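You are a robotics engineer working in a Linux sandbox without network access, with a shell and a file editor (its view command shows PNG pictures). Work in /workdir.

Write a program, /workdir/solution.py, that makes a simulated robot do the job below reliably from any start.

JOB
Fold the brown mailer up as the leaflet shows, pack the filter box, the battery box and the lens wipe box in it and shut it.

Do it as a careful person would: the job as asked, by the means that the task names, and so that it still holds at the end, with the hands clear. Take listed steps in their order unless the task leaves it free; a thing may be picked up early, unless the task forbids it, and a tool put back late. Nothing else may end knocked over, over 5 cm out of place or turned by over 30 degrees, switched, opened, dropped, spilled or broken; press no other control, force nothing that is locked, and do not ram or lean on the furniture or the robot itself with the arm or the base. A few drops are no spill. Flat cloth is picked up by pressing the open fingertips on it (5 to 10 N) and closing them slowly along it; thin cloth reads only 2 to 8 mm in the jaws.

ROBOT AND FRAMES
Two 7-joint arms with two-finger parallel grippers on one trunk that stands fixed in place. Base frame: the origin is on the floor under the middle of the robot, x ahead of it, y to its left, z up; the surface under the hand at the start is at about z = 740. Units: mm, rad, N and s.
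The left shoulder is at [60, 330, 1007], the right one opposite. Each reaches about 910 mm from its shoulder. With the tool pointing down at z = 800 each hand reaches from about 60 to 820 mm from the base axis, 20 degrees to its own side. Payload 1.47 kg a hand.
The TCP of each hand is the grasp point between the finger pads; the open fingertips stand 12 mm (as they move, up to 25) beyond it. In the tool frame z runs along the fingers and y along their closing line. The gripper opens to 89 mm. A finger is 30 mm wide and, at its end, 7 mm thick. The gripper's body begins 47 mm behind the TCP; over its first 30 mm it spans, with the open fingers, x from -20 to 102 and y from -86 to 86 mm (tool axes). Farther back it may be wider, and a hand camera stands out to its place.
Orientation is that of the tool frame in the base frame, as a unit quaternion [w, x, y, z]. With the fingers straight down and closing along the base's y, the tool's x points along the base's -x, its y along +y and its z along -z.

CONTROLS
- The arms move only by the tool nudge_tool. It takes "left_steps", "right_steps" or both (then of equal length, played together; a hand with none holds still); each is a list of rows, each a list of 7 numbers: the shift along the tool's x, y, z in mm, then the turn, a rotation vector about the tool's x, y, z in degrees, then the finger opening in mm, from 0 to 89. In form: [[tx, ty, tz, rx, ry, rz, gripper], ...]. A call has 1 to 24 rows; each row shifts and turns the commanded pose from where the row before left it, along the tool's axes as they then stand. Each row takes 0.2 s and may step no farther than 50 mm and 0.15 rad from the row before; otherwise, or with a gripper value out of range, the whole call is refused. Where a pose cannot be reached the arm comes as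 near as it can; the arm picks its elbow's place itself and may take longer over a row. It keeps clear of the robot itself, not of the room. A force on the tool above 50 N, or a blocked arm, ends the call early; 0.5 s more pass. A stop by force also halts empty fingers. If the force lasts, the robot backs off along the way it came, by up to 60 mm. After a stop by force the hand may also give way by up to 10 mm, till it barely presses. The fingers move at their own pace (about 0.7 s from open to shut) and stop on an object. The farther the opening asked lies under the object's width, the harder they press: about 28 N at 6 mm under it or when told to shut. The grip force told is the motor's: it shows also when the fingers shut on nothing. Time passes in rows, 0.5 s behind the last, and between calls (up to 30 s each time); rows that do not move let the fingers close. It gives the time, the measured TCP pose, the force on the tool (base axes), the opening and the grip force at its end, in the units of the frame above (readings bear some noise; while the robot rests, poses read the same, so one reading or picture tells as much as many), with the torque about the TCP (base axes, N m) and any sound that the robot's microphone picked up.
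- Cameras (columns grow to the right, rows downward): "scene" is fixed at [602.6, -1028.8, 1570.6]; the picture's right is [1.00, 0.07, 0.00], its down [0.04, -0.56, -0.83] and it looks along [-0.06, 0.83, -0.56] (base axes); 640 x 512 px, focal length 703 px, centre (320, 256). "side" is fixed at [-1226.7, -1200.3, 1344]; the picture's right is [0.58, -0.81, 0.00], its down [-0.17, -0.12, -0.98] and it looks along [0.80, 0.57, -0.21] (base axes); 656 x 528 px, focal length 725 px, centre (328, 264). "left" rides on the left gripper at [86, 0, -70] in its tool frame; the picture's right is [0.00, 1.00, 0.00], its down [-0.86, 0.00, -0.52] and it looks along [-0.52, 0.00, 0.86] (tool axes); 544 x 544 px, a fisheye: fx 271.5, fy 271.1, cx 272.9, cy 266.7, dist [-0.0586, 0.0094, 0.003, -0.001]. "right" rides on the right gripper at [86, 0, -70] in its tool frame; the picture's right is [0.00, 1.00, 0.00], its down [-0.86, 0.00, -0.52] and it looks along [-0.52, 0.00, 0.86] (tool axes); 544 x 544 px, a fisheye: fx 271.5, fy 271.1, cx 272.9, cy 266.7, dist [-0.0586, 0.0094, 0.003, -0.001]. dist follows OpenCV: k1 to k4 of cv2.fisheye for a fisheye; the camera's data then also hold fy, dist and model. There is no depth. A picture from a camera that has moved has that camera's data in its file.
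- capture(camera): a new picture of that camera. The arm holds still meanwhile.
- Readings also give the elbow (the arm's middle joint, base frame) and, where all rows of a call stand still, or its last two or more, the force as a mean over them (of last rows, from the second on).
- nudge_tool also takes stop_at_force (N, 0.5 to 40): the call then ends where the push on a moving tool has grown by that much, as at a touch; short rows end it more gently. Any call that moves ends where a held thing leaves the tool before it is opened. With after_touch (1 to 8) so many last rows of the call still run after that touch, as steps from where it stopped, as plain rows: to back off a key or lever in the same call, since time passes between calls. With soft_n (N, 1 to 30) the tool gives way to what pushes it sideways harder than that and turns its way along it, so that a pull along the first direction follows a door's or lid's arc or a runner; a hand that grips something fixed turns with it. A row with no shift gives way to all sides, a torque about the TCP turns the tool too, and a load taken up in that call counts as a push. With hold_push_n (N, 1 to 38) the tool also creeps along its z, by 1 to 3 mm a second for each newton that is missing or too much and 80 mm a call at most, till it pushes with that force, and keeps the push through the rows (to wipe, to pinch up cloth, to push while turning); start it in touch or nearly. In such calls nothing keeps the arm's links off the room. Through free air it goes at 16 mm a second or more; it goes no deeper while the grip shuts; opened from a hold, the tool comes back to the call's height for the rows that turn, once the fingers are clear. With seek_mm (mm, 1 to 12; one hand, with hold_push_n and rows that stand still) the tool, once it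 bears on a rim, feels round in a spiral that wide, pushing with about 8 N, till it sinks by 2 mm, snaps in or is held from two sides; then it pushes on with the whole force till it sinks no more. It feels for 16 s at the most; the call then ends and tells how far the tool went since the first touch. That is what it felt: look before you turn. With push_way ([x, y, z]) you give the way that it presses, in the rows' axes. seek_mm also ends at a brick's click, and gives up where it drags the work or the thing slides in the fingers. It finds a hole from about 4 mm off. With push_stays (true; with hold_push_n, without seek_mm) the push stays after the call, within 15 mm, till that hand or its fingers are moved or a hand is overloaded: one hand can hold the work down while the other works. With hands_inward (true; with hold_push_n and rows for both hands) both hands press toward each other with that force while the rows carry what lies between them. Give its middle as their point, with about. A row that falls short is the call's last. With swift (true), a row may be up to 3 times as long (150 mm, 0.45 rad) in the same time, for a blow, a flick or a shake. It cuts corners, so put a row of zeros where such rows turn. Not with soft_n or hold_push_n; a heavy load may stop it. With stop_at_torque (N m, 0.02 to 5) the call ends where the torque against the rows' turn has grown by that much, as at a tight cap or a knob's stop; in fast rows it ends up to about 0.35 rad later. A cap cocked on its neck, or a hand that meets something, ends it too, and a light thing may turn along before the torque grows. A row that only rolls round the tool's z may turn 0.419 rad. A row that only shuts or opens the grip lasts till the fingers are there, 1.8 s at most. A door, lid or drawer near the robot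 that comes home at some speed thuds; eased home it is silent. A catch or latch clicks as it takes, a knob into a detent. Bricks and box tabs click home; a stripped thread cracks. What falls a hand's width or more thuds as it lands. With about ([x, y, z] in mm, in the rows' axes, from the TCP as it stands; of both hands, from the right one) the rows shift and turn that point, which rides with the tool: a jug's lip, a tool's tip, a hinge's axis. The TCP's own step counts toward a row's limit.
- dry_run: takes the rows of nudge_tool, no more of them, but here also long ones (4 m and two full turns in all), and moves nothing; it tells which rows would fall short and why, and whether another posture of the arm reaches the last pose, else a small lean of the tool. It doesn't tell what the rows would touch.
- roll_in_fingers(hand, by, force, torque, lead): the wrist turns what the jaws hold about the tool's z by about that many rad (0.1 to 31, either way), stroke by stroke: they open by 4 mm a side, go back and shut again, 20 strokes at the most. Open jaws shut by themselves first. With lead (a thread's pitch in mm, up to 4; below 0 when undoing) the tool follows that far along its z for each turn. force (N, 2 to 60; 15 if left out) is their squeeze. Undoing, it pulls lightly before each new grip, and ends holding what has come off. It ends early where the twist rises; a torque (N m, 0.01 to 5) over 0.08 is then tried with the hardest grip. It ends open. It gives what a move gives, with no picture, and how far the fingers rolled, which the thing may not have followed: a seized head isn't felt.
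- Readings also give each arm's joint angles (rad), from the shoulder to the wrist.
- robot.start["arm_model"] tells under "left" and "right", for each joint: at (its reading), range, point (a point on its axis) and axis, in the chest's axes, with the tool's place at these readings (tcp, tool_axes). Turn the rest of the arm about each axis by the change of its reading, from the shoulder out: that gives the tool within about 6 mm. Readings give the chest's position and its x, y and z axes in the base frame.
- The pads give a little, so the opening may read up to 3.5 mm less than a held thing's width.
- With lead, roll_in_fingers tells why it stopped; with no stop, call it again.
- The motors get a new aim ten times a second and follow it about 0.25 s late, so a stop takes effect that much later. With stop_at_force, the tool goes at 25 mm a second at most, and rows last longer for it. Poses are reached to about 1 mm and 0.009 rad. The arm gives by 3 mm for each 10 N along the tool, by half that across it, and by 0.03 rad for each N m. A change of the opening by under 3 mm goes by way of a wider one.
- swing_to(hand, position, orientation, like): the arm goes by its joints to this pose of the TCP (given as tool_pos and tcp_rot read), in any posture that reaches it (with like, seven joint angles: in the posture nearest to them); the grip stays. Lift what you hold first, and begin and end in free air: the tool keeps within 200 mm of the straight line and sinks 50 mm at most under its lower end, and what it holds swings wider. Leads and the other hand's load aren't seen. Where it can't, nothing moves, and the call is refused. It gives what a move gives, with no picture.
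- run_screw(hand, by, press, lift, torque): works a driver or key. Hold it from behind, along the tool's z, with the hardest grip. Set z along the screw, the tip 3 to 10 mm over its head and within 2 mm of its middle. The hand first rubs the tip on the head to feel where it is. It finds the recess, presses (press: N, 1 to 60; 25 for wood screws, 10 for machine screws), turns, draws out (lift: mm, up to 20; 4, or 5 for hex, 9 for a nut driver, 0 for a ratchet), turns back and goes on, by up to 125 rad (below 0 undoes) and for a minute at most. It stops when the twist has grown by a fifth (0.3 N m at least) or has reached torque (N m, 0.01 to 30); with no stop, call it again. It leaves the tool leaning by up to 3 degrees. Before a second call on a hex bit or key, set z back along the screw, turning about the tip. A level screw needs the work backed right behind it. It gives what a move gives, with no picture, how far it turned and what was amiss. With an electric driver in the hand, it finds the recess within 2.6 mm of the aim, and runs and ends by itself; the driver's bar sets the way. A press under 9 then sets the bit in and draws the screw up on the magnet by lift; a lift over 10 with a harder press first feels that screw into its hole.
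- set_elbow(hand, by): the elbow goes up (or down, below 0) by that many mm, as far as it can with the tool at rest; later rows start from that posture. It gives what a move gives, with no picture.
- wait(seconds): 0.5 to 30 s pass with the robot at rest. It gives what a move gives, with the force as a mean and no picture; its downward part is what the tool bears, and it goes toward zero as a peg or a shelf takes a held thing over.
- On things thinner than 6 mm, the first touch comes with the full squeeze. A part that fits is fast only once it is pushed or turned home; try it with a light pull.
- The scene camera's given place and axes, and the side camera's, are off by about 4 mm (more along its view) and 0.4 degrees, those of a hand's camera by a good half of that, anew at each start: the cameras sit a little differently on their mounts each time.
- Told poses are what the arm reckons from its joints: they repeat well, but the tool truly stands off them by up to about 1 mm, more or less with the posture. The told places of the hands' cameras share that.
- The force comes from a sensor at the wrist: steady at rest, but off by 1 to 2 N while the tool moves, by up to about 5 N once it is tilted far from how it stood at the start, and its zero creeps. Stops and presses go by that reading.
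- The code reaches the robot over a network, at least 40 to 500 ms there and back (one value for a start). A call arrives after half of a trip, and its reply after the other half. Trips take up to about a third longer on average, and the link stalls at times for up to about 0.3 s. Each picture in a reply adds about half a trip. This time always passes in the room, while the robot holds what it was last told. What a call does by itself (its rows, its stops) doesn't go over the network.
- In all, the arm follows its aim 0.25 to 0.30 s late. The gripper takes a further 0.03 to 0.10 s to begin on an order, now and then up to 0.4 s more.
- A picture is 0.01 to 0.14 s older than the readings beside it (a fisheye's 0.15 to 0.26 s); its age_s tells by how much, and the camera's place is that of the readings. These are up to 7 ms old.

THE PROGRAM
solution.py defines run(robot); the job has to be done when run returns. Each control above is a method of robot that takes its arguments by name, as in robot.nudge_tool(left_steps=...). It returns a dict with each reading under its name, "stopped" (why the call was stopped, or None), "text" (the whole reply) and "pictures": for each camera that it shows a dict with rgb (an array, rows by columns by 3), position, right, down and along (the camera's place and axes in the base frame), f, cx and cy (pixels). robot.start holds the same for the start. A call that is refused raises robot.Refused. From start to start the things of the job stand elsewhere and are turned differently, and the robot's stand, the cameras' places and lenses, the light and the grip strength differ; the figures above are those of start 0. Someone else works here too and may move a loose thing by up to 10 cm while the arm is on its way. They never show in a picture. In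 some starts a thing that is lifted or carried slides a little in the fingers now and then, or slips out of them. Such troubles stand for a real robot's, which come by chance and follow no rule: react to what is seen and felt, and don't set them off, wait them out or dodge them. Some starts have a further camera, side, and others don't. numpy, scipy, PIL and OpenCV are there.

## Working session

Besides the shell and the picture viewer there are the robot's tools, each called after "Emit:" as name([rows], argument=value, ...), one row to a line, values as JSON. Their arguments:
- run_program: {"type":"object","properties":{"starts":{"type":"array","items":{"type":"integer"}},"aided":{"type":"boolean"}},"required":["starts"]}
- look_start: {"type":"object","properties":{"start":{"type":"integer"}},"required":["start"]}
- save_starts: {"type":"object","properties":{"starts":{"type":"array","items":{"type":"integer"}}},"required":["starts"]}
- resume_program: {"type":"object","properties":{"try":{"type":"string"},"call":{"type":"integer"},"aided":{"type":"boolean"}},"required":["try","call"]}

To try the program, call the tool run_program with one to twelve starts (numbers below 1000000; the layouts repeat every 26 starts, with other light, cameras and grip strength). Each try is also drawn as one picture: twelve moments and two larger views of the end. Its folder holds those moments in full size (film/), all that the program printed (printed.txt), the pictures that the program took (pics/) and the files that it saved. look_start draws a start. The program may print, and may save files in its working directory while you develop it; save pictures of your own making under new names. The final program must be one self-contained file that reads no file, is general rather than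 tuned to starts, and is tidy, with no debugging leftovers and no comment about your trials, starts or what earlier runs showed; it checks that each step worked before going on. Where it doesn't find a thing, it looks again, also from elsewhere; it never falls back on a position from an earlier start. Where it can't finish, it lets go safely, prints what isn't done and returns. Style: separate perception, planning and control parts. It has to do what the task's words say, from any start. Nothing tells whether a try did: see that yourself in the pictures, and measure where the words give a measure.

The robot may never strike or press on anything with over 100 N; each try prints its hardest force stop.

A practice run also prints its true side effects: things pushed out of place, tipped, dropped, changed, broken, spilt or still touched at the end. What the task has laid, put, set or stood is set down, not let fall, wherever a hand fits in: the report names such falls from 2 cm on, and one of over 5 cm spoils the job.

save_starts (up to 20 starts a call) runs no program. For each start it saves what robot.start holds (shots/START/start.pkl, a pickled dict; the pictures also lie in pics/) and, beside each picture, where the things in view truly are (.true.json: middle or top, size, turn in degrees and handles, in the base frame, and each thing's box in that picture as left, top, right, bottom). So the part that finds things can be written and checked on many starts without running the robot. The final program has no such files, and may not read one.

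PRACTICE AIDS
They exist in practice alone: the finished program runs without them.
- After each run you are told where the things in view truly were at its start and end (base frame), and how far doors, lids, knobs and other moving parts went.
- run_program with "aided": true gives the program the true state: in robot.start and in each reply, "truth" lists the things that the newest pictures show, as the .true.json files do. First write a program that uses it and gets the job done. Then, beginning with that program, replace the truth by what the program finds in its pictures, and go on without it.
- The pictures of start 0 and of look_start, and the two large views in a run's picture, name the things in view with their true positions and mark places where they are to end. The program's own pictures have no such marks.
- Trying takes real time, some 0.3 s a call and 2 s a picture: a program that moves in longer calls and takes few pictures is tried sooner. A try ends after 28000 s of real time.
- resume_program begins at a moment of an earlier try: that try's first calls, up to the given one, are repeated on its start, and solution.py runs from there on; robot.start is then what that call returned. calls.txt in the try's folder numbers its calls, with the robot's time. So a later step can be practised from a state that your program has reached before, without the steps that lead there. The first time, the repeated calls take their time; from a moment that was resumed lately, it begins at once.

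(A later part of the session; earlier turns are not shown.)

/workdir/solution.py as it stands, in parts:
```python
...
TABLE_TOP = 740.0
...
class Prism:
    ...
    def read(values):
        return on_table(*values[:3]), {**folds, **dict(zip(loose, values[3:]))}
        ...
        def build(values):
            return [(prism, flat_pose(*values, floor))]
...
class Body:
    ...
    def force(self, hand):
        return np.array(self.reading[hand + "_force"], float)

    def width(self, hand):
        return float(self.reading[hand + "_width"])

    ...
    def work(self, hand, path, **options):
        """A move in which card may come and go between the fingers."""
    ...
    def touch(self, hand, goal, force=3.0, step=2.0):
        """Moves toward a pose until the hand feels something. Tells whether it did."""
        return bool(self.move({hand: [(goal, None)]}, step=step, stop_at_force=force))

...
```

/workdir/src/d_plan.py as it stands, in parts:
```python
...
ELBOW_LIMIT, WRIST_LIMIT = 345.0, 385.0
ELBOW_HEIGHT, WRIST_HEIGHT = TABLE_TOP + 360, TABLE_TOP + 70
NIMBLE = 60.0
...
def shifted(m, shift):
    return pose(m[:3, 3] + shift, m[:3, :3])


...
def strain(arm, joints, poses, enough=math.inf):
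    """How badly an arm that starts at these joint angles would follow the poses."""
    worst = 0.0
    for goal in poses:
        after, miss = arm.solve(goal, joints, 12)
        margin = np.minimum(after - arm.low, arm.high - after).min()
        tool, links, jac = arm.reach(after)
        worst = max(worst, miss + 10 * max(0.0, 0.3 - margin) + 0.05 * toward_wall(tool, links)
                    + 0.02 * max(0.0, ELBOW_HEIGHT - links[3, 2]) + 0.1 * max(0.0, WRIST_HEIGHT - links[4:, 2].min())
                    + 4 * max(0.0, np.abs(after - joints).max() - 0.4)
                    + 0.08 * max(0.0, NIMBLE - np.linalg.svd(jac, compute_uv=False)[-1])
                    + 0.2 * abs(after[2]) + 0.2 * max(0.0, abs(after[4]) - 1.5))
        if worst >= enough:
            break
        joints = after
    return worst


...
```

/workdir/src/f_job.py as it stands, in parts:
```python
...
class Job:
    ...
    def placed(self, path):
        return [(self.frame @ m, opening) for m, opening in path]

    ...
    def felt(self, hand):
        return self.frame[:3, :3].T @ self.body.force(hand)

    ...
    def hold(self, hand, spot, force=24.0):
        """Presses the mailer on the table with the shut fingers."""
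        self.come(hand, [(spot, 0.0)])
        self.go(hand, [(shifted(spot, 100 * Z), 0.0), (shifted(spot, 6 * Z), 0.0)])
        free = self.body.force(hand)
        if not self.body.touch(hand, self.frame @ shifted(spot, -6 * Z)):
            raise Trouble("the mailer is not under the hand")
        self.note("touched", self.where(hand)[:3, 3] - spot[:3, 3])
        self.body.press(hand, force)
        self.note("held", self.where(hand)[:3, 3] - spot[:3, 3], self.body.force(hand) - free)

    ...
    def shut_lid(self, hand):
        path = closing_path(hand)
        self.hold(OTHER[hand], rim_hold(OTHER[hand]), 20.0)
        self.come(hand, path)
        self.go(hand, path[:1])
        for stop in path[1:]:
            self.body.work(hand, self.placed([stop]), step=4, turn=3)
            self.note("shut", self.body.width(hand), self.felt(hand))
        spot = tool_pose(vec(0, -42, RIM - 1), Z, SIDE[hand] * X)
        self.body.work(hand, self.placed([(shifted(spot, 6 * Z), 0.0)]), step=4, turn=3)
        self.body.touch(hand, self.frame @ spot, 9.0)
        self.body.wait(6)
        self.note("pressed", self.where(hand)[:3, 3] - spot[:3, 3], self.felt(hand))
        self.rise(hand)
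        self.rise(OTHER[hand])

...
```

Emit:
resume_program(try="065_start22", call=81, aided=true)

```text
start 22: the program ran to its end; ended at 224 s after 0 calls; force stops 0; side effects: spares box right front ear is still touched; picture: runs/068_start22/film.png
truly, at the start (base frame, mm): brown mailer middle [568.0, -14.0, 741.0], turned -82.0 degrees; filter box middle [486.0, 288.0, 748.0], turned 83.0 degrees; brown mailer inside top [572.0, -14.0, 743.0], turned -82.0 degrees; battery box middle [477.0, -259.0, 751.0], turned -82.0 degrees; lens wipe box middle [731.0, -308.0, 749.0], turned 173.0 degrees; brown mailer left front ear middle [459.0, 93.0, 741.0], turned to -0.0 degrees (shut 90.0, open 0.0); brown mailer left inner wall middle [539.0, 183.0, 741.0], turned to 0.0 degrees (shut 90.0, open 0.0); brown mailer left wall top middle [544.0, 149.0, 741.0], turned to 0.0 degrees (shut 90.0, open 0.0); brown mailer left outer wall middle [549.0, 114.0, 741.0], turned to 0.0 degrees (shut 90.0, open 0.0); brown mailer right front ear middle [495.0, -149.0, 741.0], turned to -0.0 degrees (shut 90.0, open 0.0); brown mailer front wall middle [476.0, -28.0, 741.0], turned to 0.0 degrees (shut 90.0, open 0.0); brown mailer left back ear middle [641.0, 120.0, 741.0], turned to 0.0 degrees (shut 90.0, open 0.0); brown mailer right wall top middle [592.0, -177.0, 741.0], turned to 0.0 degrees (shut 90.0, open 0.0); brown mailer right inner wall middle [597.0, -211.0, 741.0], turned to 0.0 degrees (shut 90.0, open 0.0); brown mailer right outer wall middle [587.0, -143.0, 741.0], turned to 0.0 degrees (shut 90.0, open 0.0); brown mailer back wall middle [660.0, -1.0, 741.0], turned to -0.0 degrees (shut 90.0, open 0.0)
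truly, at the end (base frame, mm): brown mailer middle [513.0, -22.0, 742.0], turned -92.0 degrees; filter box middle [485.0, 356.0, 748.0], turned 130.0 degrees; brown mailer inside top [517.0, -22.0, 744.0], turned -92.0 degrees; battery box middle [485.0, -432.0, 751.0], turned -130.0 degrees; lens wipe box middle [731.0, -308.0, 749.0], turned 173.0 degrees; brown mailer right front ear middle [469.0, -143.0, 763.0], turned to -0.5 degrees (shut 90.0, open 0.0); brown mailer right wall top middle [507.0, -187.0, 742.0], turned to -0.1 degrees (shut 90.0, open 0.0); brown mailer right outer wall middle [508.0, -152.0, 742.0], turned to 0.2 degrees (shut 90.0, open 0.0); brown mailer right inner wall middle [506.0, -221.0, 742.0], turned to 0.1 degrees (shut 90.0, open 0.0); brown mailer right back ear middle [600.0, -148.0, 742.0], turned to 0.4 degrees (shut 90.0, open 0.0); brown mailer front wall middle [474.0, -21.0, 764.0], turned to 136.0 degrees (shut 90.0, open 0.0); brown mailer back wall middle [606.0, -26.0, 742.0], turned to 0.4 degrees (shut 90.0, open 0.0); brown mailer right lid wing middle [694.0, -139.0, 742.0], turned to 0.3 degrees (shut 90.0, open 0.0); brown mailer lid middle [698.0, -29.0, 742.0], turned to 0.0 degrees (shut 90.0, open 0.0); brown mailer left front ear middle [478.0, 102.0, 765.0], turned to -1.4 degrees (shut 90.0, open 0.0); brown mailer left outer wall middle [518.0, 108.0, 743.0], turned to -0.5 degrees (shut 90.0, open 0.0)
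truly, parts that move: brown mailer left front ear turns from 90 (shut) to 0 (open) degrees: -0 at the start, -1.4 to -0 on the way, -1.4 at the end; brown mailer left inner wall turns from 90 (shut) to 0 (open) degrees: 0 at the start, 0 to 0 on the way, -0 at the end; brown mailer left wall top turns from 90 (shut) to 0 (open) degrees: 0 at the start, 0 to 0 on the way, -0 at the end; brown mailer left outer wall turns from 90 (shut) to 0 (open) degrees: 0 at the start, -0.5 to 0 on the way, -0.5 at the end; brown mailer right front ear turns from 90 (shut) to 0 (open) degrees: -0 at the start, -0.5 to 69.9 on the way, -0.5 at the end; brown mailer front wall turns from 90 (shut) to 0 (open) degrees: 0 at the start, 0 to 136 on the way, 136 at the end; brown mailer left back ear turns from 90 (shut) to 0 (open) degrees: 0 at the start, 0 to 0 on the way, 0 at the end; brown mailer right wall top turns from 90 (shut) to 0 (open) degrees: 0 at the start, -0.1 to 0 on the way, -0.1 at the end
joints [-0.106, 1.285, -0.038, 1.3, -2.115, -1.543, 1.361] tool [477.5, -172.9, 772.7] elbow [353.9, -363.1, 1038.9]
[[  60. -330. 1007.]
 [  60. -330. 1007.]
 [ 339. -360. 1090.]
 [ 354. -363. 1039.]
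 [ 598. -401.  790.]
 [ 598. -401.  790.]
 [ 526. -306.  822.]]
```

```bash
cd /workdir && python3 - <<'EOF'
p='src/d_plan.py'; s=open(p).read()
s=s.replace("TABLE_TOP + 360, TABLE_TOP + 70","TABLE_TOP + 360, TABLE_TOP + 100")
s=s.replace("WRIST_HEIGHT - links[4:, 2].min())","WRIST_HEIGHT - links[4, 2])")
open(p,'w').write(s)
p='src/f_job.py'; s=open(p).read()
s=s.replace('''        free = self.body.force(hand)
        if not self.body.touch(hand, self.frame @ shifted(spot, -6 * Z)):''','''        if not self.body.touch(hand, self.frame @ shifted(spot, -6 * Z)):''')
s=s.replace('''spot[:3, 3], self.body.force(hand) - free)''','''spot[:3, 3], self.body.force(hand))''')
s=s.replace('''        for stop in path[1:]:
            self.body.work(hand, self.placed([stop]), step=4, turn=3)
            self.note("shut", self.body.width(hand), self.felt(hand))
''','''        self.body.work(hand, self.placed(path[1:]), step=4, turn=3)
''')
open(p,'w').write(s)
EOF
cat > dev/build.sh <<'EOF'
#!/bin/bash
# build.sh [experiment]  -> solution.py   (no argument: the clean program, notes stripped)
cd /workdir
if [ -z "$1" ]; then cat src/[a-z]_*.py | grep -v "self\.note(" > solution.py; else cat src/[a-z]_*.py dev/hook.py dev/$1.py > solution.py; fi
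python3 -c "compile(open('/workdir/solution.py').read(),'s','exec')"
EOF
python3 /tmp/k2.py | cut -c1-110 | head -20; dev/build.sh; grep -c note solution.py; dev/build.sh x0; cat dev/x0.py
```

```text
[-3.05 -2.02 -3.05 -0.05 -3.05 -1.66 -3.05] [3.05 2.06 3.05 3.16 3.05 3.11 3.05]
[[  60. -330. 1007.]
 [  60. -330. 1007.]
 [  28. -491. 1250.]
 [  70. -468. 1271.]
 [ 352. -265. 1320.]
 [ 352. -265. 1320.]
 [ 410. -215. 1223.]]
(512, -22, -91) front
  4.2 [ 1.71 -0.6  -0.96  2.   -0.48  1.52 -2.25] [ 2.03 -1.38 -2.03  1.96 -0.11  1.05 -1.06] low 79 [[231.0, 
  4.3 [-0.67 -0.48  0.87  2.01  0.36  1.46 -3.02] [-0.82  1.    0.8   1.95  0.45  1.12 -1.46] low 79 [[269.0, 
  4.6 [ 1.89 -0.76 -1.01  1.98 -0.63  1.62 -2.12] [ 2.05 -1.34 -2.05  1.96 -0.05  1.04 -1.1 ] low 79 [[235.0, 
(512, -22, -91) back
  2.5 [-0.1   0.33  0.51  1.36 -0.16  1.49  0.41] [-1.36  1.57  1.08  2.4  -0.43  0.06 -2.43] low 79 [[167.0, 
  4.9 [ 0.14  0.31  0.19  1.36 -0.06  1.48  0.35] [-1.3   1.44  1.18  2.4   0.36  0.06 -3.05] low 79 [[185.0, 
  5.1 [-0.31  0.39  0.8   1.35 -0.28  1.51  0.49] [-1.42  1.69  1.06  2.34 -0.9   0.15 -2.07] low 79 [[150.0, 
(499, -19, -91) front
  3.4 [ 1.91 -0.81 -0.98  2.01 -0.65  1.64 -2.07] [ 2.01 -1.36 -2.04  2.02 -0.09  1.02 -1.07] low 79 [[226.0, 
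  5.2 [-1.32  0.73  2.18  2.02 -0.58  1.59 -2.13] [-1.13  1.35  1.1   2.02 -0.09  1.02 -1.08] low 79 [[226.0, 
  5.5 [-0.63 -0.52  0.84  2.04  0.38  1.47 -3.02] [-0.78  0.93  0.74  1.99  0.53  1.13 -1.52] low 80 [[268.0, 
0
```

Emit:
run_program(starts=[21,22,78,79,80,81,82,83,84,85,86,87], aided=true)

```text
start 21: the program ran to its end; ended at 1170 s after 435 calls; force stops 0; side effects: none; picture: runs/069_start21/film.png
truly, at the start (base frame, mm): brown mailer middle [411.0, 175.0, 741.0], turned -131.0 degrees; filter box middle [457.0, 471.0, 748.0], turned -65.0 degrees; brown mailer inside top [414.0, 172.0, 743.0], turned -131.0 degrees; battery box middle [601.0, -195.0, 751.0], turned -2.0 degrees; lens wipe box middle [341.0, -225.0, 749.0], turned -31.0 degrees; brown mailer left front ear middle [421.0, 328.0, 741.0], turned to -0.0 degrees (shut 90.0, open 0.0); brown mailer left wall top middle [518.0, 300.0, 741.0], turned to 0.0 degrees (shut 90.0, open 0.0); brown mailer left outer wall middle [495.0, 274.0, 741.0], turned to 0.0 degrees (shut 90.0, open 0.0); brown mailer left inner wall middle [540.0, 327.0, 741.0], turned to 0.0 degrees (shut 90.0, open 0.0); brown mailer front wall middle [340.0, 235.0, 741.0], turned to 0.0 degrees (shut 90.0, open 0.0); brown mailer right back ear middle [401.0, 22.0, 741.0], turned to 0.0 degrees (shut 90.0, open 0.0); brown mailer left back ear middle [560.0, 209.0, 741.0], turned to 0.0 degrees (shut 90.0, open 0.0); brown mailer right lid wing middle [480.0, -29.0, 741.0], turned to 0.0 degrees (shut 90.0, open 0.0); brown mailer right inner wall middle [282.0, 24.0, 741.0], turned to 0.0 degrees (shut 90.0, open 0.0); brown mailer right wall top middle [304.0, 50.0, 741.0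], turned to 0.0 degrees (shut 90.0, open 0.0); brown mailer right outer wall middle [327.0, 76.0, 741.0], turned to 0.0 degrees (shut 90.0, open 0.0)
truly, at the end (base frame, mm): brown mailer middle [496.0, -39.0, 741.0], turned -89.0 degrees; filter box middle [474.0, -37.0, 751.0], turned -179.0 degrees; battery box middle [514.0, 18.0, 754.0], turned 91.0 degrees; lens wipe box middle [515.0, -92.0, 752.0], turned 92.0 degrees; brown mailer left wall top middle [494.0, 56.0, 805.0], turned to 88.2 degrees (shut 90.0, open 0.0); brown mailer right wall top middle [498.0, -135.0, 805.0], turned to 87.0 degrees (shut 90.0, open 0.0); brown mailer left front ear middle [459.0, 55.0, 772.0], turned to 89.5 degrees (shut 90.0, open 0.0); brown mailer right front ear middle [463.0, -135.0, 772.0], turned to 89.5 degrees (shut 90.0, open 0.0); brown mailer left lid wing middle [495.0, 48.0, 780.0], turned to 87.9 degrees (shut 90.0, open 0.0); brown mailer right lid wing middle [498.0, -127.0, 780.0], turned to 88.4 degrees (shut 90.0, open 0.0); brown mailer lid middle [497.0, -39.0, 804.0], turned to 90.5 degrees (shut 90.0, open 0.0); brown mailer left outer wall middle [494.0, 59.0, 773.0], turned to 89.6 degrees (shut 90.0, open 0.0); brown mailer left inner wall middle [494.0, 52.0, 774.0], turned to 92.3 degrees (shut 90.0, open 0.0); brown mailer right inner wall middle [498.0, -131.0, 774.0], turned to 93.0 degrees (shut 90.0, open 0.0); brown mailer right outer wall middle [498.0, -138.0, 773.0], turned to 89.6 degrees (shut 90.0, open 0.0); brown mailer tuck flap middle [437.0, -41.0, 775.0], turned to 88.9 degrees (shut 90.0, open 0.0)
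truly, parts that move: brown mailer left front ear turns from 90 (shut) to 0 (open) degrees: -0 at the start, -1.8 to 146.7 on the way, 89.5 at the end; brown mailer left wall top turns from 90 (shut) to 0 (open) degrees: 0 at the start, -1.8 to 90.6 on the way, 88.2 at the end; brown mailer left outer wall turns from 90 (shut) to 0 (open) degrees: 0 at the start, 0 to 90.5 on the way, 89.6 at the end; brown mailer left inner wall turns from 90 (shut) to 0 (open) degrees: 0 at the start, 0 to 139.3 on the way, 92.3 at the end; brown mailer front wall turns from 90 (shut) to 0 (open) degrees: 0 at the start, 0 to 135.8 on the way, 89 at the end; brown mailer right back ear turns from 90 (shut) to 0 (open) degrees: 0 at the start, -0.5 to 139.6 on the way, 89.6 at the end; brown mailer left back ear turns from 90 (shut) to 0 (open) degrees: 0 at the start, -1.3 to 145.5 on the way, 89.5 at the end; brown mailer right lid wing turns from 90 (shut) to 0 (open) degrees: 0 at the start, 0 to 88.8 on the way, 88.4 at the end
The mailer is folded, packed and shut.

start 22: the program ran to its end; ended at 1184 s after 449 calls; force stops 0; side effects: none; picture: runs/069_start22/film.png
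truly, at the start (base frame, mm): brown mailer middle [568.0, -14.0, 741.0], turned -82.0 degrees; filter box middle [486.0, 288.0, 748.0], turned 83.0 degrees; brown mailer inside top [572.0, -14.0, 743.0], turned -82.0 degrees; battery box middle [477.0, -259.0, 751.0], turned -82.0 degrees; lens wipe box middle [731.0, -308.0, 749.0], turned 173.0 degrees; brown mailer left front ear middle [459.0, 93.0, 741.0], turned to -0.0 degrees (shut 90.0, open 0.0); brown mailer left inner wall middle [539.0, 183.0, 741.0], turned to 0.0 degrees (shut 90.0, open 0.0); brown mailer left wall top middle [544.0, 149.0, 741.0], turned to 0.0 degrees (shut 90.0, open 0.0); brown mailer left outer wall middle [549.0, 114.0, 741.0], turned to 0.0 degrees (shut 90.0, open 0.0); brown mailer right front ear middle [495.0, -149.0, 741.0], turned to -0.0 degrees (shut 90.0, open 0.0); brown mailer front wall middle [476.0, -28.0, 741.0], turned to 0.0 degrees (shut 90.0, open 0.0); brown mailer left back ear middle [641.0, 120.0, 741.0], turned to 0.0 degrees (shut 90.0, open 0.0); brown mailer right wall top middle [592.0, -177.0, 741.0], turned to 0.0 degrees (shut 90.0, open 0.0); brown mailer right inner wall middle [597.0, -211.0, 741.0], turned to 0.0 degrees (shut 90.0, open 0.0); brown mailer right outer wall middle [587.0, -143.0, 741.0], turned to 0.0 degrees (shut 90.0, open 0.0); brown mailer back wall middle [660.0, -1.0, 741.0], turned to -0.0 degrees (shut 90.0, open 0.0)
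truly, at the end (base frame, mm): brown mailer middle [511.0, -32.0, 741.0], turned -87.0 degrees; filter box middle [479.0, -30.0, 751.0], turned 93.0 degrees; brown mailer inside top [515.0, -32.0, 743.0], turned -87.0 degrees; battery box middle [521.0, 27.0, 754.0], turned -87.0 degrees; lens wipe box middle [522.0, -85.0, 752.0], turned 94.0 degrees; brown mailer left wall top middle [506.0, 63.0, 805.0], turned to 86.8 degrees (shut 90.0, open 0.0); brown mailer right wall top middle [515.0, -127.0, 805.0], turned to 87.2 degrees (shut 90.0, open 0.0); brown mailer left lid wing middle [505.0, 55.0, 788.0], turned to 88.8 degrees (shut 90.0, open 0.0); brown mailer right lid wing middle [513.0, -120.0, 788.0], turned to 88.8 degrees (shut 90.0, open 0.0); brown mailer lid middle [512.0, -32.0, 811.0], turned to 83.7 degrees (shut 90.0, open 0.0); brown mailer left front ear middle [472.0, 61.0, 771.0], turned to 89.5 degrees (shut 90.0, open 0.0); brown mailer right front ear middle [482.0, -129.0, 771.0], turned to 89.5 degrees (shut 90.0, open 0.0); brown mailer tuck flap middle [453.0, -35.0, 789.0], turned to 95.5 degrees (shut 90.0, open 0.0); brown mailer left outer wall middle [506.0, 66.0, 773.0], turned to 89.6 degrees (shut 90.0, open 0.0); brown mailer left inner wall middle [506.0, 59.0, 774.0], turned to 92.6 degrees (shut 90.0, open 0.0); brown mailer right inner wall middle [515.0, -123.0, 774.0], turned to 92.1 degrees (shut 90.0, open 0.0)
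truly, parts that move: brown mailer left front ear turns from 90 (shut) to 0 (open) degrees: -0 at the start, -2.3 to 147.7 on the way, 89.5 at the end; brown mailer left inner wall turns from 90 (shut) to 0 (open) degrees: 0 at the start, 0 to 140.2 on the way, 92.6 at the end; brown mailer left wall top turns from 90 (shut) to 0 (open) degrees: 0 at the start, -1.5 to 89.7 on the way, 86.8 at the end; brown mailer left outer wall turns from 90 (shut) to 0 (open) degrees: 0 at the start, -0.1 to 90.5 on the way, 89.6 at the end; brown mailer right front ear turns from 90 (shut) to 0 (open) degrees: -0 at the start, -0.8 to 150.1 on the way, 89.5 at the end; brown mailer front wall turns from 90 (shut) to 0 (open) degrees: 0 at the start, 0 to 136.2 on the way, 90.6 at the end; brown mailer left back ear turns from 90 (shut) to 0 (open) degrees: 0 at the start, -1.3 to 146.2 on the way, 89.5 at the end; brown mailer right wall top turns from 90 (shut) to 0 (open) degrees: 0 at the start, -2.7 to 90.9 on the way, 87.2 at the end
The mailer is folded, packed and shut.

start 78: the program ran to its end; ended at 1445 s after 541 calls; force stops 0; side effects: none; picture: runs/069_start78/film.png
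truly, at the start (base frame, mm): brown mailer middle [542.0, 38.0, 741.0], turned 58.0 degrees; filter box middle [543.0, 368.0, 748.0], turned 162.0 degrees; brown mailer inside top [539.0, 40.0, 743.0], turned 58.0 degrees; battery box middle [497.0, -263.0, 751.0], turned 1.0 degrees; lens wipe box middle [636.0, -229.0, 749.0], turned 21.0 degrees; brown mailer left inner wall middle [435.0, -130.0, 741.0], turned to 0.0 degrees (shut 90.0, open 0.0); brown mailer left wall top middle [454.0, -101.0, 741.0], turned to 0.0 degrees (shut 90.0, open 0.0); brown mailer left outer wall middle [472.0, -72.0, 741.0], turned to 0.0 degrees (shut 90.0, open 0.0); brown mailer right lid wing middle [445.0, 230.0, 741.0], turned to 0.0 degrees (shut 90.0, open 0.0); brown mailer lid middle [386.0, 137.0, 741.0], turned to -0.0 degrees (shut 90.0, open 0.0); brown mailer left front ear middle [554.0, -115.0, 741.0], turned to -0.0 degrees (shut 90.0, open 0.0); brown mailer tuck flap middle [312.0, 184.0, 741.0], turned to -0.0 degrees (shut 90.0, open 0.0); brown mailer left back ear middle [399.0, -16.0, 741.0], turned to 0.0 degrees (shut 90.0, open 0.0); brown mailer right back ear middle [530.0, 190.0, 741.0], turned to 0.0 degrees (shut 90.0, open 0.0); brown mailer back wall middle [463.0, 88.0, 741.0], turned to -0.0 degrees (shut 90.0, open 0.0); brown mailer left lid wing middle [326.0, 44.0, 741.0], turned to 0.0 degrees (shut 90.0, open 0.0)
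truly, at the end (base frame, mm): brown mailer middle [490.0, -30.0, 741.0], turned -82.0 degrees; filter box middle [457.0, -31.0, 751.0], turned 98.0 degrees; brown mailer inside top [494.0, -29.0, 743.0], turned -82.0 degrees; battery box middle [496.0, 31.0, 754.0], turned -82.0 degrees; lens wipe box middle [510.0, -81.0, 752.0], turned 102.0 degrees; brown mailer left wall top middle [477.0, 64.0, 805.0], turned to 87.5 degrees (shut 90.0, open 0.0); brown mailer right wall top middle [503.0, -124.0, 805.0], turned to 83.1 degrees (shut 90.0, open 0.0); brown mailer left lid wing middle [476.0, 56.0, 788.0], turned to 88.8 degrees (shut 90.0, open 0.0); brown mailer lid middle [492.0, -30.0, 811.0], turned to 83.6 degrees (shut 90.0, open 0.0); brown mailer right lid wing middle [501.0, -117.0, 788.0], turned to 88.8 degrees (shut 90.0, open 0.0); brown mailer tuck flap middle [433.0, -38.0, 789.0], turned to 95.5 degrees (shut 90.0, open 0.0); brown mailer left front ear middle [443.0, 59.0, 771.0], turned to 89.5 degrees (shut 90.0, open 0.0); brown mailer right front ear middle [470.0, -129.0, 771.0], turned to 89.6 degrees (shut 90.0, open 0.0); brown mailer left outer wall middle [476.0, 67.0, 773.0], turned to 89.6 degrees (shut 90.0, open 0.0); brown mailer left inner wall middle [477.0, 60.0, 774.0], turned to 91.8 degrees (shut 90.0, open 0.0); brown mailer right inner wall middle [503.0, -121.0, 774.0], turned to 96.3 degrees (shut 90.0, open 0.0)
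truly, parts that move: brown mailer left inner wall turns from 90 (shut) to 0 (open) degrees: 0 at the start, 0 to 138 on the way, 91.8 at the end; brown mailer left wall top turns from 90 (shut) to 0 (open) degrees: 0 at the start, -2.4 to 91 on the way, 87.5 at the end; brown mailer left outer wall turns from 90 (shut) to 0 (open) degrees: 0 at the start, 0 to 90.4 on the way, 89.6 at the end; brown mailer right lid wing turns from 90 (shut) to 0 (open) degrees: 0 at the start, -0.6 to 88.9 on the way, 88.8 at the end; brown mailer lid turns from 90 (shut) to 0 (open) degrees: -0 at the start, -0.3 to 90 on the way, 83.6 at the end; brown mailer left front ear turns from 90 (shut) to 0 (open) degrees: -0 at the start, -2.1 to 145.2 on the way, 89.5 at the end; brown mailer tuck flap turns from 90 (shut) to 0 (open) degrees: -0 at the start, -0.1 to 109 on the way, 95.5 at the end; brown mailer left back ear turns from 90 (shut) to 0 (open) degrees: 0 at the start, -1.2 to 141.9 on the way, 89.5 at the end
Trying again: a move was stopped: stopped in row 12 (right hand): the held thing left the tool; the commanded pose is now the measured one.
Trying again: a move was stopped: stopped in row 16 (right hand): the held thing left the tool; the commanded pose is now the measured one.
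The mailer is folded, packed and shut.

start 79: the program ran to its end; ended at 1215 s after 468 calls; force stops 0; side effects: none; picture: runs/069_start79/film.png
truly, at the start (base frame, mm): brown mailer middle [494.0, 91.0, 741.0], turned -98.0 degrees; filter box middle [418.0, 334.0, 748.0], turned -179.0 degrees; brown mailer inside top [498.0, 91.0, 743.0], turned -98.0 degrees; battery box middle [653.0, -288.0, 751.0], turned 57.0 degrees; lens wipe box middle [495.0, -235.0, 749.0], turned -75.0 degrees; brown mailer front wall middle [402.0, 104.0, 741.0], turned to 0.0 degrees (shut 90.0, open 0.0); brown mailer left front ear middle [420.0, 225.0, 741.0], turned to -0.0 degrees (shut 90.0, open 0.0); brown mailer left outer wall middle [512.0, 220.0, 741.0], turned to 0.0 degrees (shut 90.0, open 0.0); brown mailer left wall top middle [516.0, 255.0, 741.0], turned to 0.0 degrees (shut 90.0, open 0.0); brown mailer left inner wall middle [521.0, 289.0, 741.0], turned to 0.0 degrees (shut 90.0, open 0.0); brown mailer right inner wall middle [467.0, -106.0, 741.0], turned to 0.0 degrees (shut 90.0, open 0.0); brown mailer back wall middle [586.0, 79.0, 741.0], turned to -0.0 degrees (shut 90.0, open 0.0); brown mailer left back ear middle [601.0, 200.0, 741.0], turned to 0.0 degrees (shut 90.0, open 0.0); brown mailer right front ear middle [387.0, -18.0, 741.0], turned to -0.0 degrees (shut 90.0, open 0.0); brown mailer right wall top middle [472.0, -72.0, 741.0], turned to 0.0 degrees (shut 90.0, open 0.0); brown mailer right outer wall middle [476.0, -37.0, 741.0], turned to 0.0 degrees (shut 90.0, open 0.0)
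truly, at the end (base frame, mm): brown mailer middle [498.0, -27.0, 741.0], turned -86.0 degrees; filter box middle [469.0, -24.0, 751.0], turned 4.0 degrees; brown mailer inside top [502.0, -26.0, 743.0], turned -86.0 degrees; battery box middle [510.0, 34.0, 754.0], turned 93.0 degrees; lens wipe box middle [518.0, -77.0, 752.0], turned -86.0 degrees; brown mailer left wall top middle [492.0, 68.0, 805.0], turned to 87.5 degrees (shut 90.0, open 0.0); brown mailer right wall top middle [504.0, -122.0, 805.0], turned to 86.1 degrees (shut 90.0, open 0.0); brown mailer left front ear middle [458.0, 66.0, 772.0], turned to 89.6 degrees (shut 90.0, open 0.0); brown mailer left lid wing middle [493.0, 61.0, 781.0], turned to 88.1 degrees (shut 90.0, open 0.0); brown mailer right front ear middle [470.0, -124.0, 772.0], turned to 89.6 degrees (shut 90.0, open 0.0); brown mailer right lid wing middle [504.0, -114.0, 781.0], turned to 87.9 degrees (shut 90.0, open 0.0); brown mailer lid middle [499.0, -27.0, 805.0], turned to 89.9 degrees (shut 90.0, open 0.0); brown mailer left outer wall middle [492.0, 72.0, 773.0], turned to 89.6 degrees (shut 90.0, open 0.0); brown mailer left inner wall middle [492.0, 65.0, 774.0], turned to 92.8 degrees (shut 90.0, open 0.0); brown mailer right inner wall middle [504.0, -118.0, 774.0], turned to 94.3 degrees (shut 90.0, open 0.0); brown mailer right outer wall middle [504.0, -125.0, 773.0], turned to 89.6 degrees (shut 90.0, open 0.0)
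truly, parts that move: brown mailer front wall turns from 90 (shut) to 0 (open) degrees: 0 at the start, 0 to 135.6 on the way, 90.3 at the end; brown mailer left front ear turns from 90 (shut) to 0 (open) degrees: -0 at the start, -1.6 to 147.6 on the way, 89.6 at the end; brown mailer left outer wall turns from 90 (shut) to 0 (open) degrees: 0 at the start, 0 to 90.5 on the way, 89.6 at the end; brown mailer left wall top turns from 90 (shut) to 0 (open) degrees: 0 at the start, -2.7 to 90.1 on the way, 87.5 at the end; brown mailer left inner wall turns from 90 (shut) to 0 (open) degrees: 0 at the start, 0 to 140.5 on the way, 92.8 at the end; brown mailer right inner wall turns from 90 (shut) to 0 (open) degrees: 0 at the start, 0 to 139.2 on the way, 94.3 at the end; brown mailer back wall turns from 90 (shut) to 0 (open) degrees: -0 at the start, -0.1 to 136.2 on the way, 90 at the end; brown mailer left back ear turns from 90 (shut) to 0 (open) degrees: 0 at the start, -1.2 to 142 on the way, 89.5 at the end
Trying again: a move was stopped: stopped in row 8 (right hand): the held thing left the tool; the commanded pose is now the measured one.
The mailer is folded, packed and shut.

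start 80: the program ran to its end; ended at 1305 s after 481 calls; force stops 0; side effects: none; picture: runs/069_start80/film.png
truly, at the start (base frame, mm): brown mailer middle [610.0, -15.0, 741.0], turned 24.0 degrees; filter box middle [514.0, 443.0, 748.0], turned 95.0 degrees; brown mailer inside top [608.0, -12.0, 743.0], turned 24.0 degrees; battery box middle [435.0, -276.0, 751.0], turned -68.0 degrees; lens wipe box middle [650.0, -242.0, 749.0], turned -13.0 degrees; brown mailer left lid wing middle [434.0, 110.0, 741.0], turned to 0.0 degrees (shut 90.0, open 0.0); brown mailer tuck flap middle [501.0, 234.0, 741.0], turned to -0.0 degrees (shut 90.0, open 0.0); brown mailer lid middle [536.0, 154.0, 741.0], turned to -0.0 degrees (shut 90.0, open 0.0); brown mailer left back ear middle [461.0, 20.0, 741.0], turned to 0.0 degrees (shut 90.0, open 0.0); brown mailer back wall middle [573.0, 70.0, 741.0], turned to -0.0 degrees (shut 90.0, open 0.0); brown mailer left front ear middle [535.0, -148.0, 741.0], turned to -0.0 degrees (shut 90.0, open 0.0); brown mailer left inner wall middle [427.0, -95.0, 741.0], turned to 0.0 degrees (shut 90.0, open 0.0); brown mailer left wall top middle [459.0, -81.0, 741.0], turned to 0.0 degrees (shut 90.0, open 0.0); brown mailer left outer wall middle [491.0, -67.0, 741.0], turned to 0.0 degrees (shut 90.0, open 0.0); brown mailer right lid wing middle [637.0, 199.0, 741.0], turned to 0.0 degrees (shut 90.0, open 0.0); brown mailer right back ear middle [685.0, 118.0, 741.0], turned to 0.0 degrees (shut 90.0, open 0.0)
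truly, at the end (base frame, mm): brown mailer middle [498.0, -37.0, 741.0], turned -84.0 degrees; filter box middle [473.0, -35.0, 751.0], turned 6.0 degrees; brown mailer inside top [502.0, -36.0, 743.0], turned -84.0 degrees; battery box middle [509.0, 23.0, 754.0], turned 96.0 degrees; lens wipe box middle [520.0, -87.0, 752.0], turned 97.0 degrees; brown mailer left wall top middle [488.0, 58.0, 805.0], turned to 87.9 degrees (shut 90.0, open 0.0); brown mailer right wall top middle [508.0, -131.0, 805.0], turned to 87.0 degrees (shut 90.0, open 0.0); brown mailer left front ear middle [454.0, 55.0, 772.0], turned to 89.5 degrees (shut 90.0, open 0.0); brown mailer left lid wing middle [489.0, 51.0, 781.0], turned to 87.9 degrees (shut 90.0, open 0.0); brown mailer right front ear middle [474.0, -135.0, 772.0], turned to 89.5 degrees (shut 90.0, open 0.0); brown mailer lid middle [499.0, -37.0, 804.0], turned to 89.5 degrees (shut 90.0, open 0.0); brown mailer left outer wall middle [488.0, 61.0, 773.0], turned to 89.6 degrees (shut 90.0, open 0.0); brown mailer right lid wing middle [507.0, -124.0, 781.0], turned to 88.0 degrees (shut 90.0, open 0.0); brown mailer left inner wall middle [489.0, 55.0, 774.0], turned to 92.5 degrees (shut 90.0, open 0.0); brown mailer right inner wall middle [507.0, -128.0, 774.0], turned to 93.4 degrees (shut 90.0, open 0.0); brown mailer right outer wall middle [508.0, -135.0, 773.0], turned to 89.6 degrees (shut 90.0, open 0.0)
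truly, parts that move: brown mailer left lid wing turns from 90 (shut) to 0 (open) degrees: 0 at the start, 0 to 89 on the way, 87.9 at the end; brown mailer tuck flap turns from 90 (shut) to 0 (open) degrees: -0 at the start, -0.3 to 106 on the way, 90.2 at the end; brown mailer lid turns from 90 (shut) to 0 (open) degrees: -0 at the start, -0.3 to 89.5 on the way, 89.5 at the end; brown mailer left back ear turns from 90 (shut) to 0 (open) degrees: 0 at the start, -1.3 to 143.5 on the way, 89.6 at the end; brown mailer back wall turns from 90 (shut) to 0 (open) degrees: -0 at the start, -0.1 to 136 on the way, 90.9 at the end; brown mailer left front ear turns from 90 (shut) to 0 (open) degrees: -0 at the start, -2.3 to 145.5 on the way, 89.5 at the end; brown mailer left inner wall turns from 90 (shut) to 0 (open) degrees: 0 at the start, 0 to 140.4 on the way, 92.5 at the end; brown mailer left wall top turns from 90 (shut) to 0 (open) degrees: 0 at the start, -2.5 to 89.7 on the way, 87.9 at the end
The mailer is folded, packed and shut.

start 81: the program ran to its end; ended at 1121 s after 449 calls; force stops 0; side effects: none; picture: runs/069_start81/film.png
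truly, at the start (base frame, mm): brown mailer middle [553.0, -239.0, 741.0], turned -105.0 degrees; filter box middle [466.0, 208.0, 748.0], turned -120.0 degrees; brown mailer inside top [557.0, -240.0, 743.0], turned -105.0 degrees; battery box middle [433.0, -475.0, 751.0], turned -110.0 degrees; lens wipe box middle [619.0, -503.0, 749.0], turned 74.0 degrees; brown mailer right inner wall middle [502.0, -431.0, 741.0], turned to 0.0 degrees (shut 90.0, open 0.0); brown mailer right wall top middle [511.0, -398.0, 741.0], turned to 0.0 degrees (shut 90.0, open 0.0); brown mailer right outer wall middle [520.0, -365.0, 741.0], turned to 0.0 degrees (shut 90.0, open 0.0); brown mailer right front ear middle [433.0, -333.0, 741.0], turned to -0.0 degrees (shut 90.0, open 0.0); brown mailer right back ear middle [610.0, -381.0, 741.0], turned to 0.0 degrees (shut 90.0, open 0.0); brown mailer left front ear middle [496.0, -97.0, 741.0], turned to -0.0 degrees (shut 90.0, open 0.0); brown mailer left inner wall middle [605.0, -47.0, 741.0], turned to 0.0 degrees (shut 90.0, open 0.0); brown mailer left wall top middle [596.0, -80.0, 741.0], turned to 0.0 degrees (shut 90.0, open 0.0); brown mailer left outer wall middle [587.0, -113.0, 741.0], turned to 0.0 degrees (shut 90.0, open 0.0); brown mailer front wall middle [464.0, -215.0, 741.0], turned to 0.0 degrees (shut 90.0, open 0.0); brown mailer right lid wing middle [704.0, -394.0, 741.0], turned to 0.0 degrees (shut 90.0, open 0.0)
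truly, at the end (base frame, mm): brown mailer middle [474.0, -98.0, 741.0], turned -88.0 degrees; filter box middle [451.0, -93.0, 751.0], turned -88.0 degrees; brown mailer inside top [478.0, -98.0, 743.0], turned -88.0 degrees; battery box middle [492.0, -38.0, 754.0], turned -89.0 degrees; lens wipe box middle [490.0, -150.0, 752.0], turned -88.0 degrees; brown mailer left wall top middle [472.0, -3.0, 805.0], turned to 86.8 degrees (shut 90.0, open 0.0); brown mailer right wall top middle [477.0, -193.0, 805.0], turned to 88.6 degrees (shut 90.0, open 0.0); brown mailer left front ear middle [438.0, -4.0, 772.0], turned to 89.6 degrees (shut 90.0, open 0.0); brown mailer left lid wing middle [473.0, -10.0, 781.0], turned to 88.1 degrees (shut 90.0, open 0.0); brown mailer right front ear middle [443.0, -194.0, 772.0], turned to 89.6 degrees (shut 90.0, open 0.0); brown mailer right lid wing middle [477.0, -186.0, 781.0], turned to 87.9 degrees (shut 90.0, open 0.0); brown mailer lid middle [476.0, -98.0, 804.0], turned to 90.0 degrees (shut 90.0, open 0.0); brown mailer left outer wall middle [472.0, 1.0, 773.0], turned to 89.6 degrees (shut 90.0, open 0.0); brown mailer left inner wall middle [472.0, -6.0, 774.0], turned to 93.5 degrees (shut 90.0, open 0.0); brown mailer right outer wall middle [477.0, -196.0, 773.0], turned to 89.6 degrees (shut 90.0, open 0.0); brown mailer right inner wall middle [477.0, -190.0, 774.0], turned to 91.8 degrees (shut 90.0, open 0.0)
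truly, parts that move: brown mailer right inner wall turns from 90 (shut) to 0 (open) degrees: 0 at the start, 0 to 139.7 on the way, 91.8 at the end; brown mailer right wall top turns from 90 (shut) to 0 (open) degrees: 0 at the start, -2.7 to 92.1 on the way, 88.6 at the end; brown mailer right outer wall turns from 90 (shut) to 0 (open) degrees: 0 at the start, -0.1 to 90.5 on the way, 89.6 at the end; brown mailer right front ear turns from 90 (shut) to 0 (open) degrees: -0 at the start, -0.8 to 145.6 on the way, 89.6 at the end; brown mailer right back ear turns from 90 (shut) to 0 (open) degrees: 0 at the start, -1 to 143.9 on the way, 89.5 at the end; brown mailer left front ear turns from 90 (shut) to 0 (open) degrees: -0 at the start, -2 to 145.4 on the way, 89.6 at the end; brown mailer left inner wall turns from 90 (shut) to 0 (open) degrees: 0 at the start, 0 to 140.2 on the way, 93.5 at the end; brown mailer left wall top turns from 90 (shut) to 0 (open) degrees: 0 at the start, -2.4 to 89.2 on the way, 86.8 at the end
The mailer is folded, packed and shut.

start 82: the program ran to its end; ended at 1264 s after 452 calls; force stops 0; side effects: none; picture: runs/069_start82/film.png
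truly, at the start (base frame, mm): brown mailer middle [572.0, -77.0, 741.0], turned -63.0 degrees; filter box middle [568.0, 190.0, 748.0], turned 15.0 degrees; brown mailer inside top [576.0, -75.0, 743.0], turned -63.0 degrees; battery box middle [593.0, -398.0, 751.0], turned 110.0 degrees; lens wipe box middle [739.0, -357.0, 749.0], turned -53.0 degrees; brown mailer left inner wall middle [481.0, 100.0, 741.0], turned to 0.0 degrees (shut 90.0, open 0.0); brown mailer left wall top middle [497.0, 70.0, 741.0], turned to 0.0 degrees (shut 90.0, open 0.0); brown mailer left outer wall middle [513.0, 38.0, 741.0], turned to 0.0 degrees (shut 90.0, open 0.0); brown mailer right front ear middle [546.0, -228.0, 741.0], turned to -0.0 degrees (shut 90.0, open 0.0); brown mailer left front ear middle [435.0, -10.0, 741.0], turned to -0.0 degrees (shut 90.0, open 0.0); brown mailer left back ear middle [598.0, 73.0, 741.0], turned to 0.0 degrees (shut 90.0, open 0.0); brown mailer right inner wall middle [663.0, -255.0, 741.0], turned to 0.0 degrees (shut 90.0, open 0.0); brown mailer right wall top middle [647.0, -224.0, 741.0], turned to 0.0 degrees (shut 90.0, open 0.0); brown mailer right outer wall middle [631.0, -193.0, 741.0], turned to 0.0 degrees (shut 90.0, open 0.0); brown mailer front wall middle [489.0, -119.0, 741.0], turned to 0.0 degrees (shut 90.0, open 0.0); brown mailer left lid wing middle [687.0, 105.0, 741.0], turned to 0.0 degrees (shut 90.0, open 0.0)
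truly, at the end (base frame, mm): brown mailer middle [556.0, -10.0, 741.0], turned -86.0 degrees; filter box middle [531.0, -10.0, 751.0], turned 3.0 degrees; brown mailer inside top [560.0, -10.0, 743.0], turned -86.0 degrees; battery box middle [567.0, 48.0, 754.0], turned -87.0 degrees; lens wipe box middle [575.0, -63.0, 752.0], turned -87.0 degrees; brown mailer left wall top middle [550.0, 85.0, 805.0], turned to 87.6 degrees (shut 90.0, open 0.0); brown mailer right wall top middle [563.0, -105.0, 805.0], turned to 87.0 degrees (shut 90.0, open 0.0); brown mailer left front ear middle [517.0, 82.0, 771.0], turned to 89.6 degrees (shut 90.0, open 0.0); brown mailer left lid wing middle [551.0, 77.0, 781.0], turned to 87.9 degrees (shut 90.0, open 0.0); brown mailer right front ear middle [529.0, -107.0, 771.0], turned to 89.5 degrees (shut 90.0, open 0.0); brown mailer lid middle [558.0, -10.0, 805.0], turned to 90.0 degrees (shut 90.0, open 0.0); brown mailer right lid wing middle [563.0, -98.0, 781.0], turned to 88.7 degrees (shut 90.0, open 0.0); brown mailer left outer wall middle [550.0, 88.0, 773.0], turned to 89.6 degrees (shut 90.0, open 0.0); brown mailer left inner wall middle [550.0, 81.0, 774.0], turned to 92.8 degrees (shut 90.0, open 0.0); brown mailer right inner wall middle [562.0, -102.0, 774.0], turned to 92.6 degrees (shut 90.0, open 0.0); brown mailer right outer wall middle [563.0, -109.0, 773.0], turned to 89.6 degrees (shut 90.0, open 0.0)
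truly, parts that move: brown mailer left inner wall turns from 90 (shut) to 0 (open) degrees: 0 at the start, 0 to 140.5 on the way, 92.8 at the end; brown mailer left wall top turns from 90 (shut) to 0 (open) degrees: 0 at the start, -2.6 to 90.3 on the way, 87.6 at the end; brown mailer left outer wall turns from 90 (shut) to 0 (open) degrees: 0 at the start, -0.1 to 90.5 on the way, 89.6 at the end; brown mailer right front ear turns from 90 (shut) to 0 (open) degrees: -0 at the start, -0.6 to 144.5 on the way, 89.5 at the end; brown mailer left front ear turns from 90 (shut) to 0 (open) degrees: -0 at the start, -2.6 to 150.1 on the way, 89.6 at the end; brown mailer left back ear turns from 90 (shut) to 0 (open) degrees: 0 at the start, -3.7 to 143.2 on the way, 89.5 at the end; brown mailer right inner wall turns from 90 (shut) to 0 (open) degrees: 0 at the start, -0.1 to 140.2 on the way, 92.6 at the end; brown mailer right wall top turns from 90 (shut) to 0 (open) degrees: 0 at the start, -2.7 to 90.5 on the way, 87 at the end
The mailer is folded, packed and shut.

start 83: the program ran to its end; ended at 1099 s after 435 calls; force stops 0; side effects: none; picture: runs/069_start83/film.png
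truly, at the start (base frame, mm): brown mailer middle [556.0, -6.0, 741.0], turned -104.0 degrees; filter box middle [519.0, 314.0, 748.0], turned -149.0 degrees; brown mailer inside top [560.0, -7.0, 743.0], turned -104.0 degrees; battery box middle [475.0, -297.0, 751.0], turned 112.0 degrees; lens wipe box middle [711.0, -261.0, 749.0], turned 115.0 degrees; brown mailer left front ear middle [498.0, 135.0, 741.0], turned to -0.0 degrees (shut 90.0, open 0.0); brown mailer front wall middle [466.0, 17.0, 741.0], turned to 0.0 degrees (shut 90.0, open 0.0); brown mailer left outer wall middle [588.0, 119.0, 741.0], turned to 0.0 degrees (shut 90.0, open 0.0); brown mailer left wall top middle [597.0, 153.0, 741.0], turned to 0.0 degrees (shut 90.0, open 0.0); brown mailer right inner wall middle [507.0, -199.0, 741.0], turned to 0.0 degrees (shut 90.0, open 0.0); brown mailer left inner wall middle [606.0, 186.0, 741.0], turned to 0.0 degrees (shut 90.0, open 0.0); brown mailer right wall top middle [515.0, -166.0, 741.0], turned to 0.0 degrees (shut 90.0, open 0.0); brown mailer right outer wall middle [524.0, -132.0, 741.0], turned to 0.0 degrees (shut 90.0, open 0.0); brown mailer right front ear middle [437.0, -102.0, 741.0], turned to -0.0 degrees (shut 90.0, open 0.0); brown mailer left back ear middle [675.0, 89.0, 741.0], turned to 0.0 degrees (shut 90.0, open 0.0); brown mailer right back ear middle [615.0, -148.0, 741.0], turned to 0.0 degrees (shut 90.0, open 0.0)
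truly, at the end (base frame, mm): brown mailer middle [502.0, -54.0, 741.0], turned -87.0 degrees; filter box middle [478.0, -53.0, 751.0], turned -177.0 degrees; brown mailer inside top [506.0, -53.0, 743.0], turned -87.0 degrees; battery box middle [521.0, 5.0, 754.0], turned 92.0 degrees; lens wipe box middle [520.0, -105.0, 752.0], turned 93.0 degrees; brown mailer left wall top middle [496.0, 41.0, 805.0], turned to 89.0 degrees (shut 90.0, open 0.0); brown mailer right wall top middle [507.0, -149.0, 805.0], turned to 86.7 degrees (shut 90.0, open 0.0); brown mailer left front ear middle [462.0, 39.0, 772.0], turned to 89.5 degrees (shut 90.0, open 0.0); brown mailer left lid wing middle [498.0, 34.0, 781.0], turned to 87.9 degrees (shut 90.0, open 0.0); brown mailer right front ear middle [473.0, -151.0, 772.0], turned to 89.5 degrees (shut 90.0, open 0.0); brown mailer lid middle [504.0, -54.0, 804.0], turned to 90.7 degrees (shut 90.0, open 0.0); brown mailer right lid wing middle [508.0, -141.0, 781.0], turned to 88.8 degrees (shut 90.0, open 0.0); brown mailer left outer wall middle [496.0, 45.0, 773.0], turned to 89.6 degrees (shut 90.0, open 0.0); brown mailer left inner wall middle [497.0, 38.0, 774.0], turned to 91.4 degrees (shut 90.0, open 0.0); brown mailer right inner wall middle [507.0, -145.0, 774.0], turned to 92.8 degrees (shut 90.0, open 0.0); brown mailer right outer wall middle [507.0, -152.0, 773.0], turned to 89.6 degrees (shut 90.0, open 0.0)
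truly, parts that move: brown mailer left front ear turns from 90 (shut) to 0 (open) degrees: -0 at the start, -2.6 to 150.5 on the way, 89.5 at the end; brown mailer front wall turns from 90 (shut) to 0 (open) degrees: 0 at the start, 0 to 136.5 on the way, 89.6 at the end; brown mailer left outer wall turns from 90 (shut) to 0 (open) degrees: 0 at the start, -0.7 to 90.5 on the way, 89.6 at the end; brown mailer left wall top turns from 90 (shut) to 0 (open) degrees: 0 at the start, -2.7 to 91.1 on the way, 89 at the end; brown mailer right inner wall turns from 90 (shut) to 0 (open) degrees: 0 at the start, 0 to 139.6 on the way, 92.8 at the end; brown mailer left inner wall turns from 90 (shut) to 0 (open) degrees: 0 at the start, 0 to 140.3 on the way, 91.4 at the end; brown mailer right wall top turns from 90 (shut) to 0 (open) degrees: 0 at the start, -2.5 to 89.3 on the way, 86.7 at the end; brown mailer right outer wall turns from 90 (shut) to 0 (open) degrees: 0 at the start, 0 to 90.5 on the way, 89.6 at the end
The mailer is folded, packed and shut.

start 84: the program ran to its end; ended at 1177 s after 472 calls; force stops 0; side effects: none; picture: runs/069_start84/film.png
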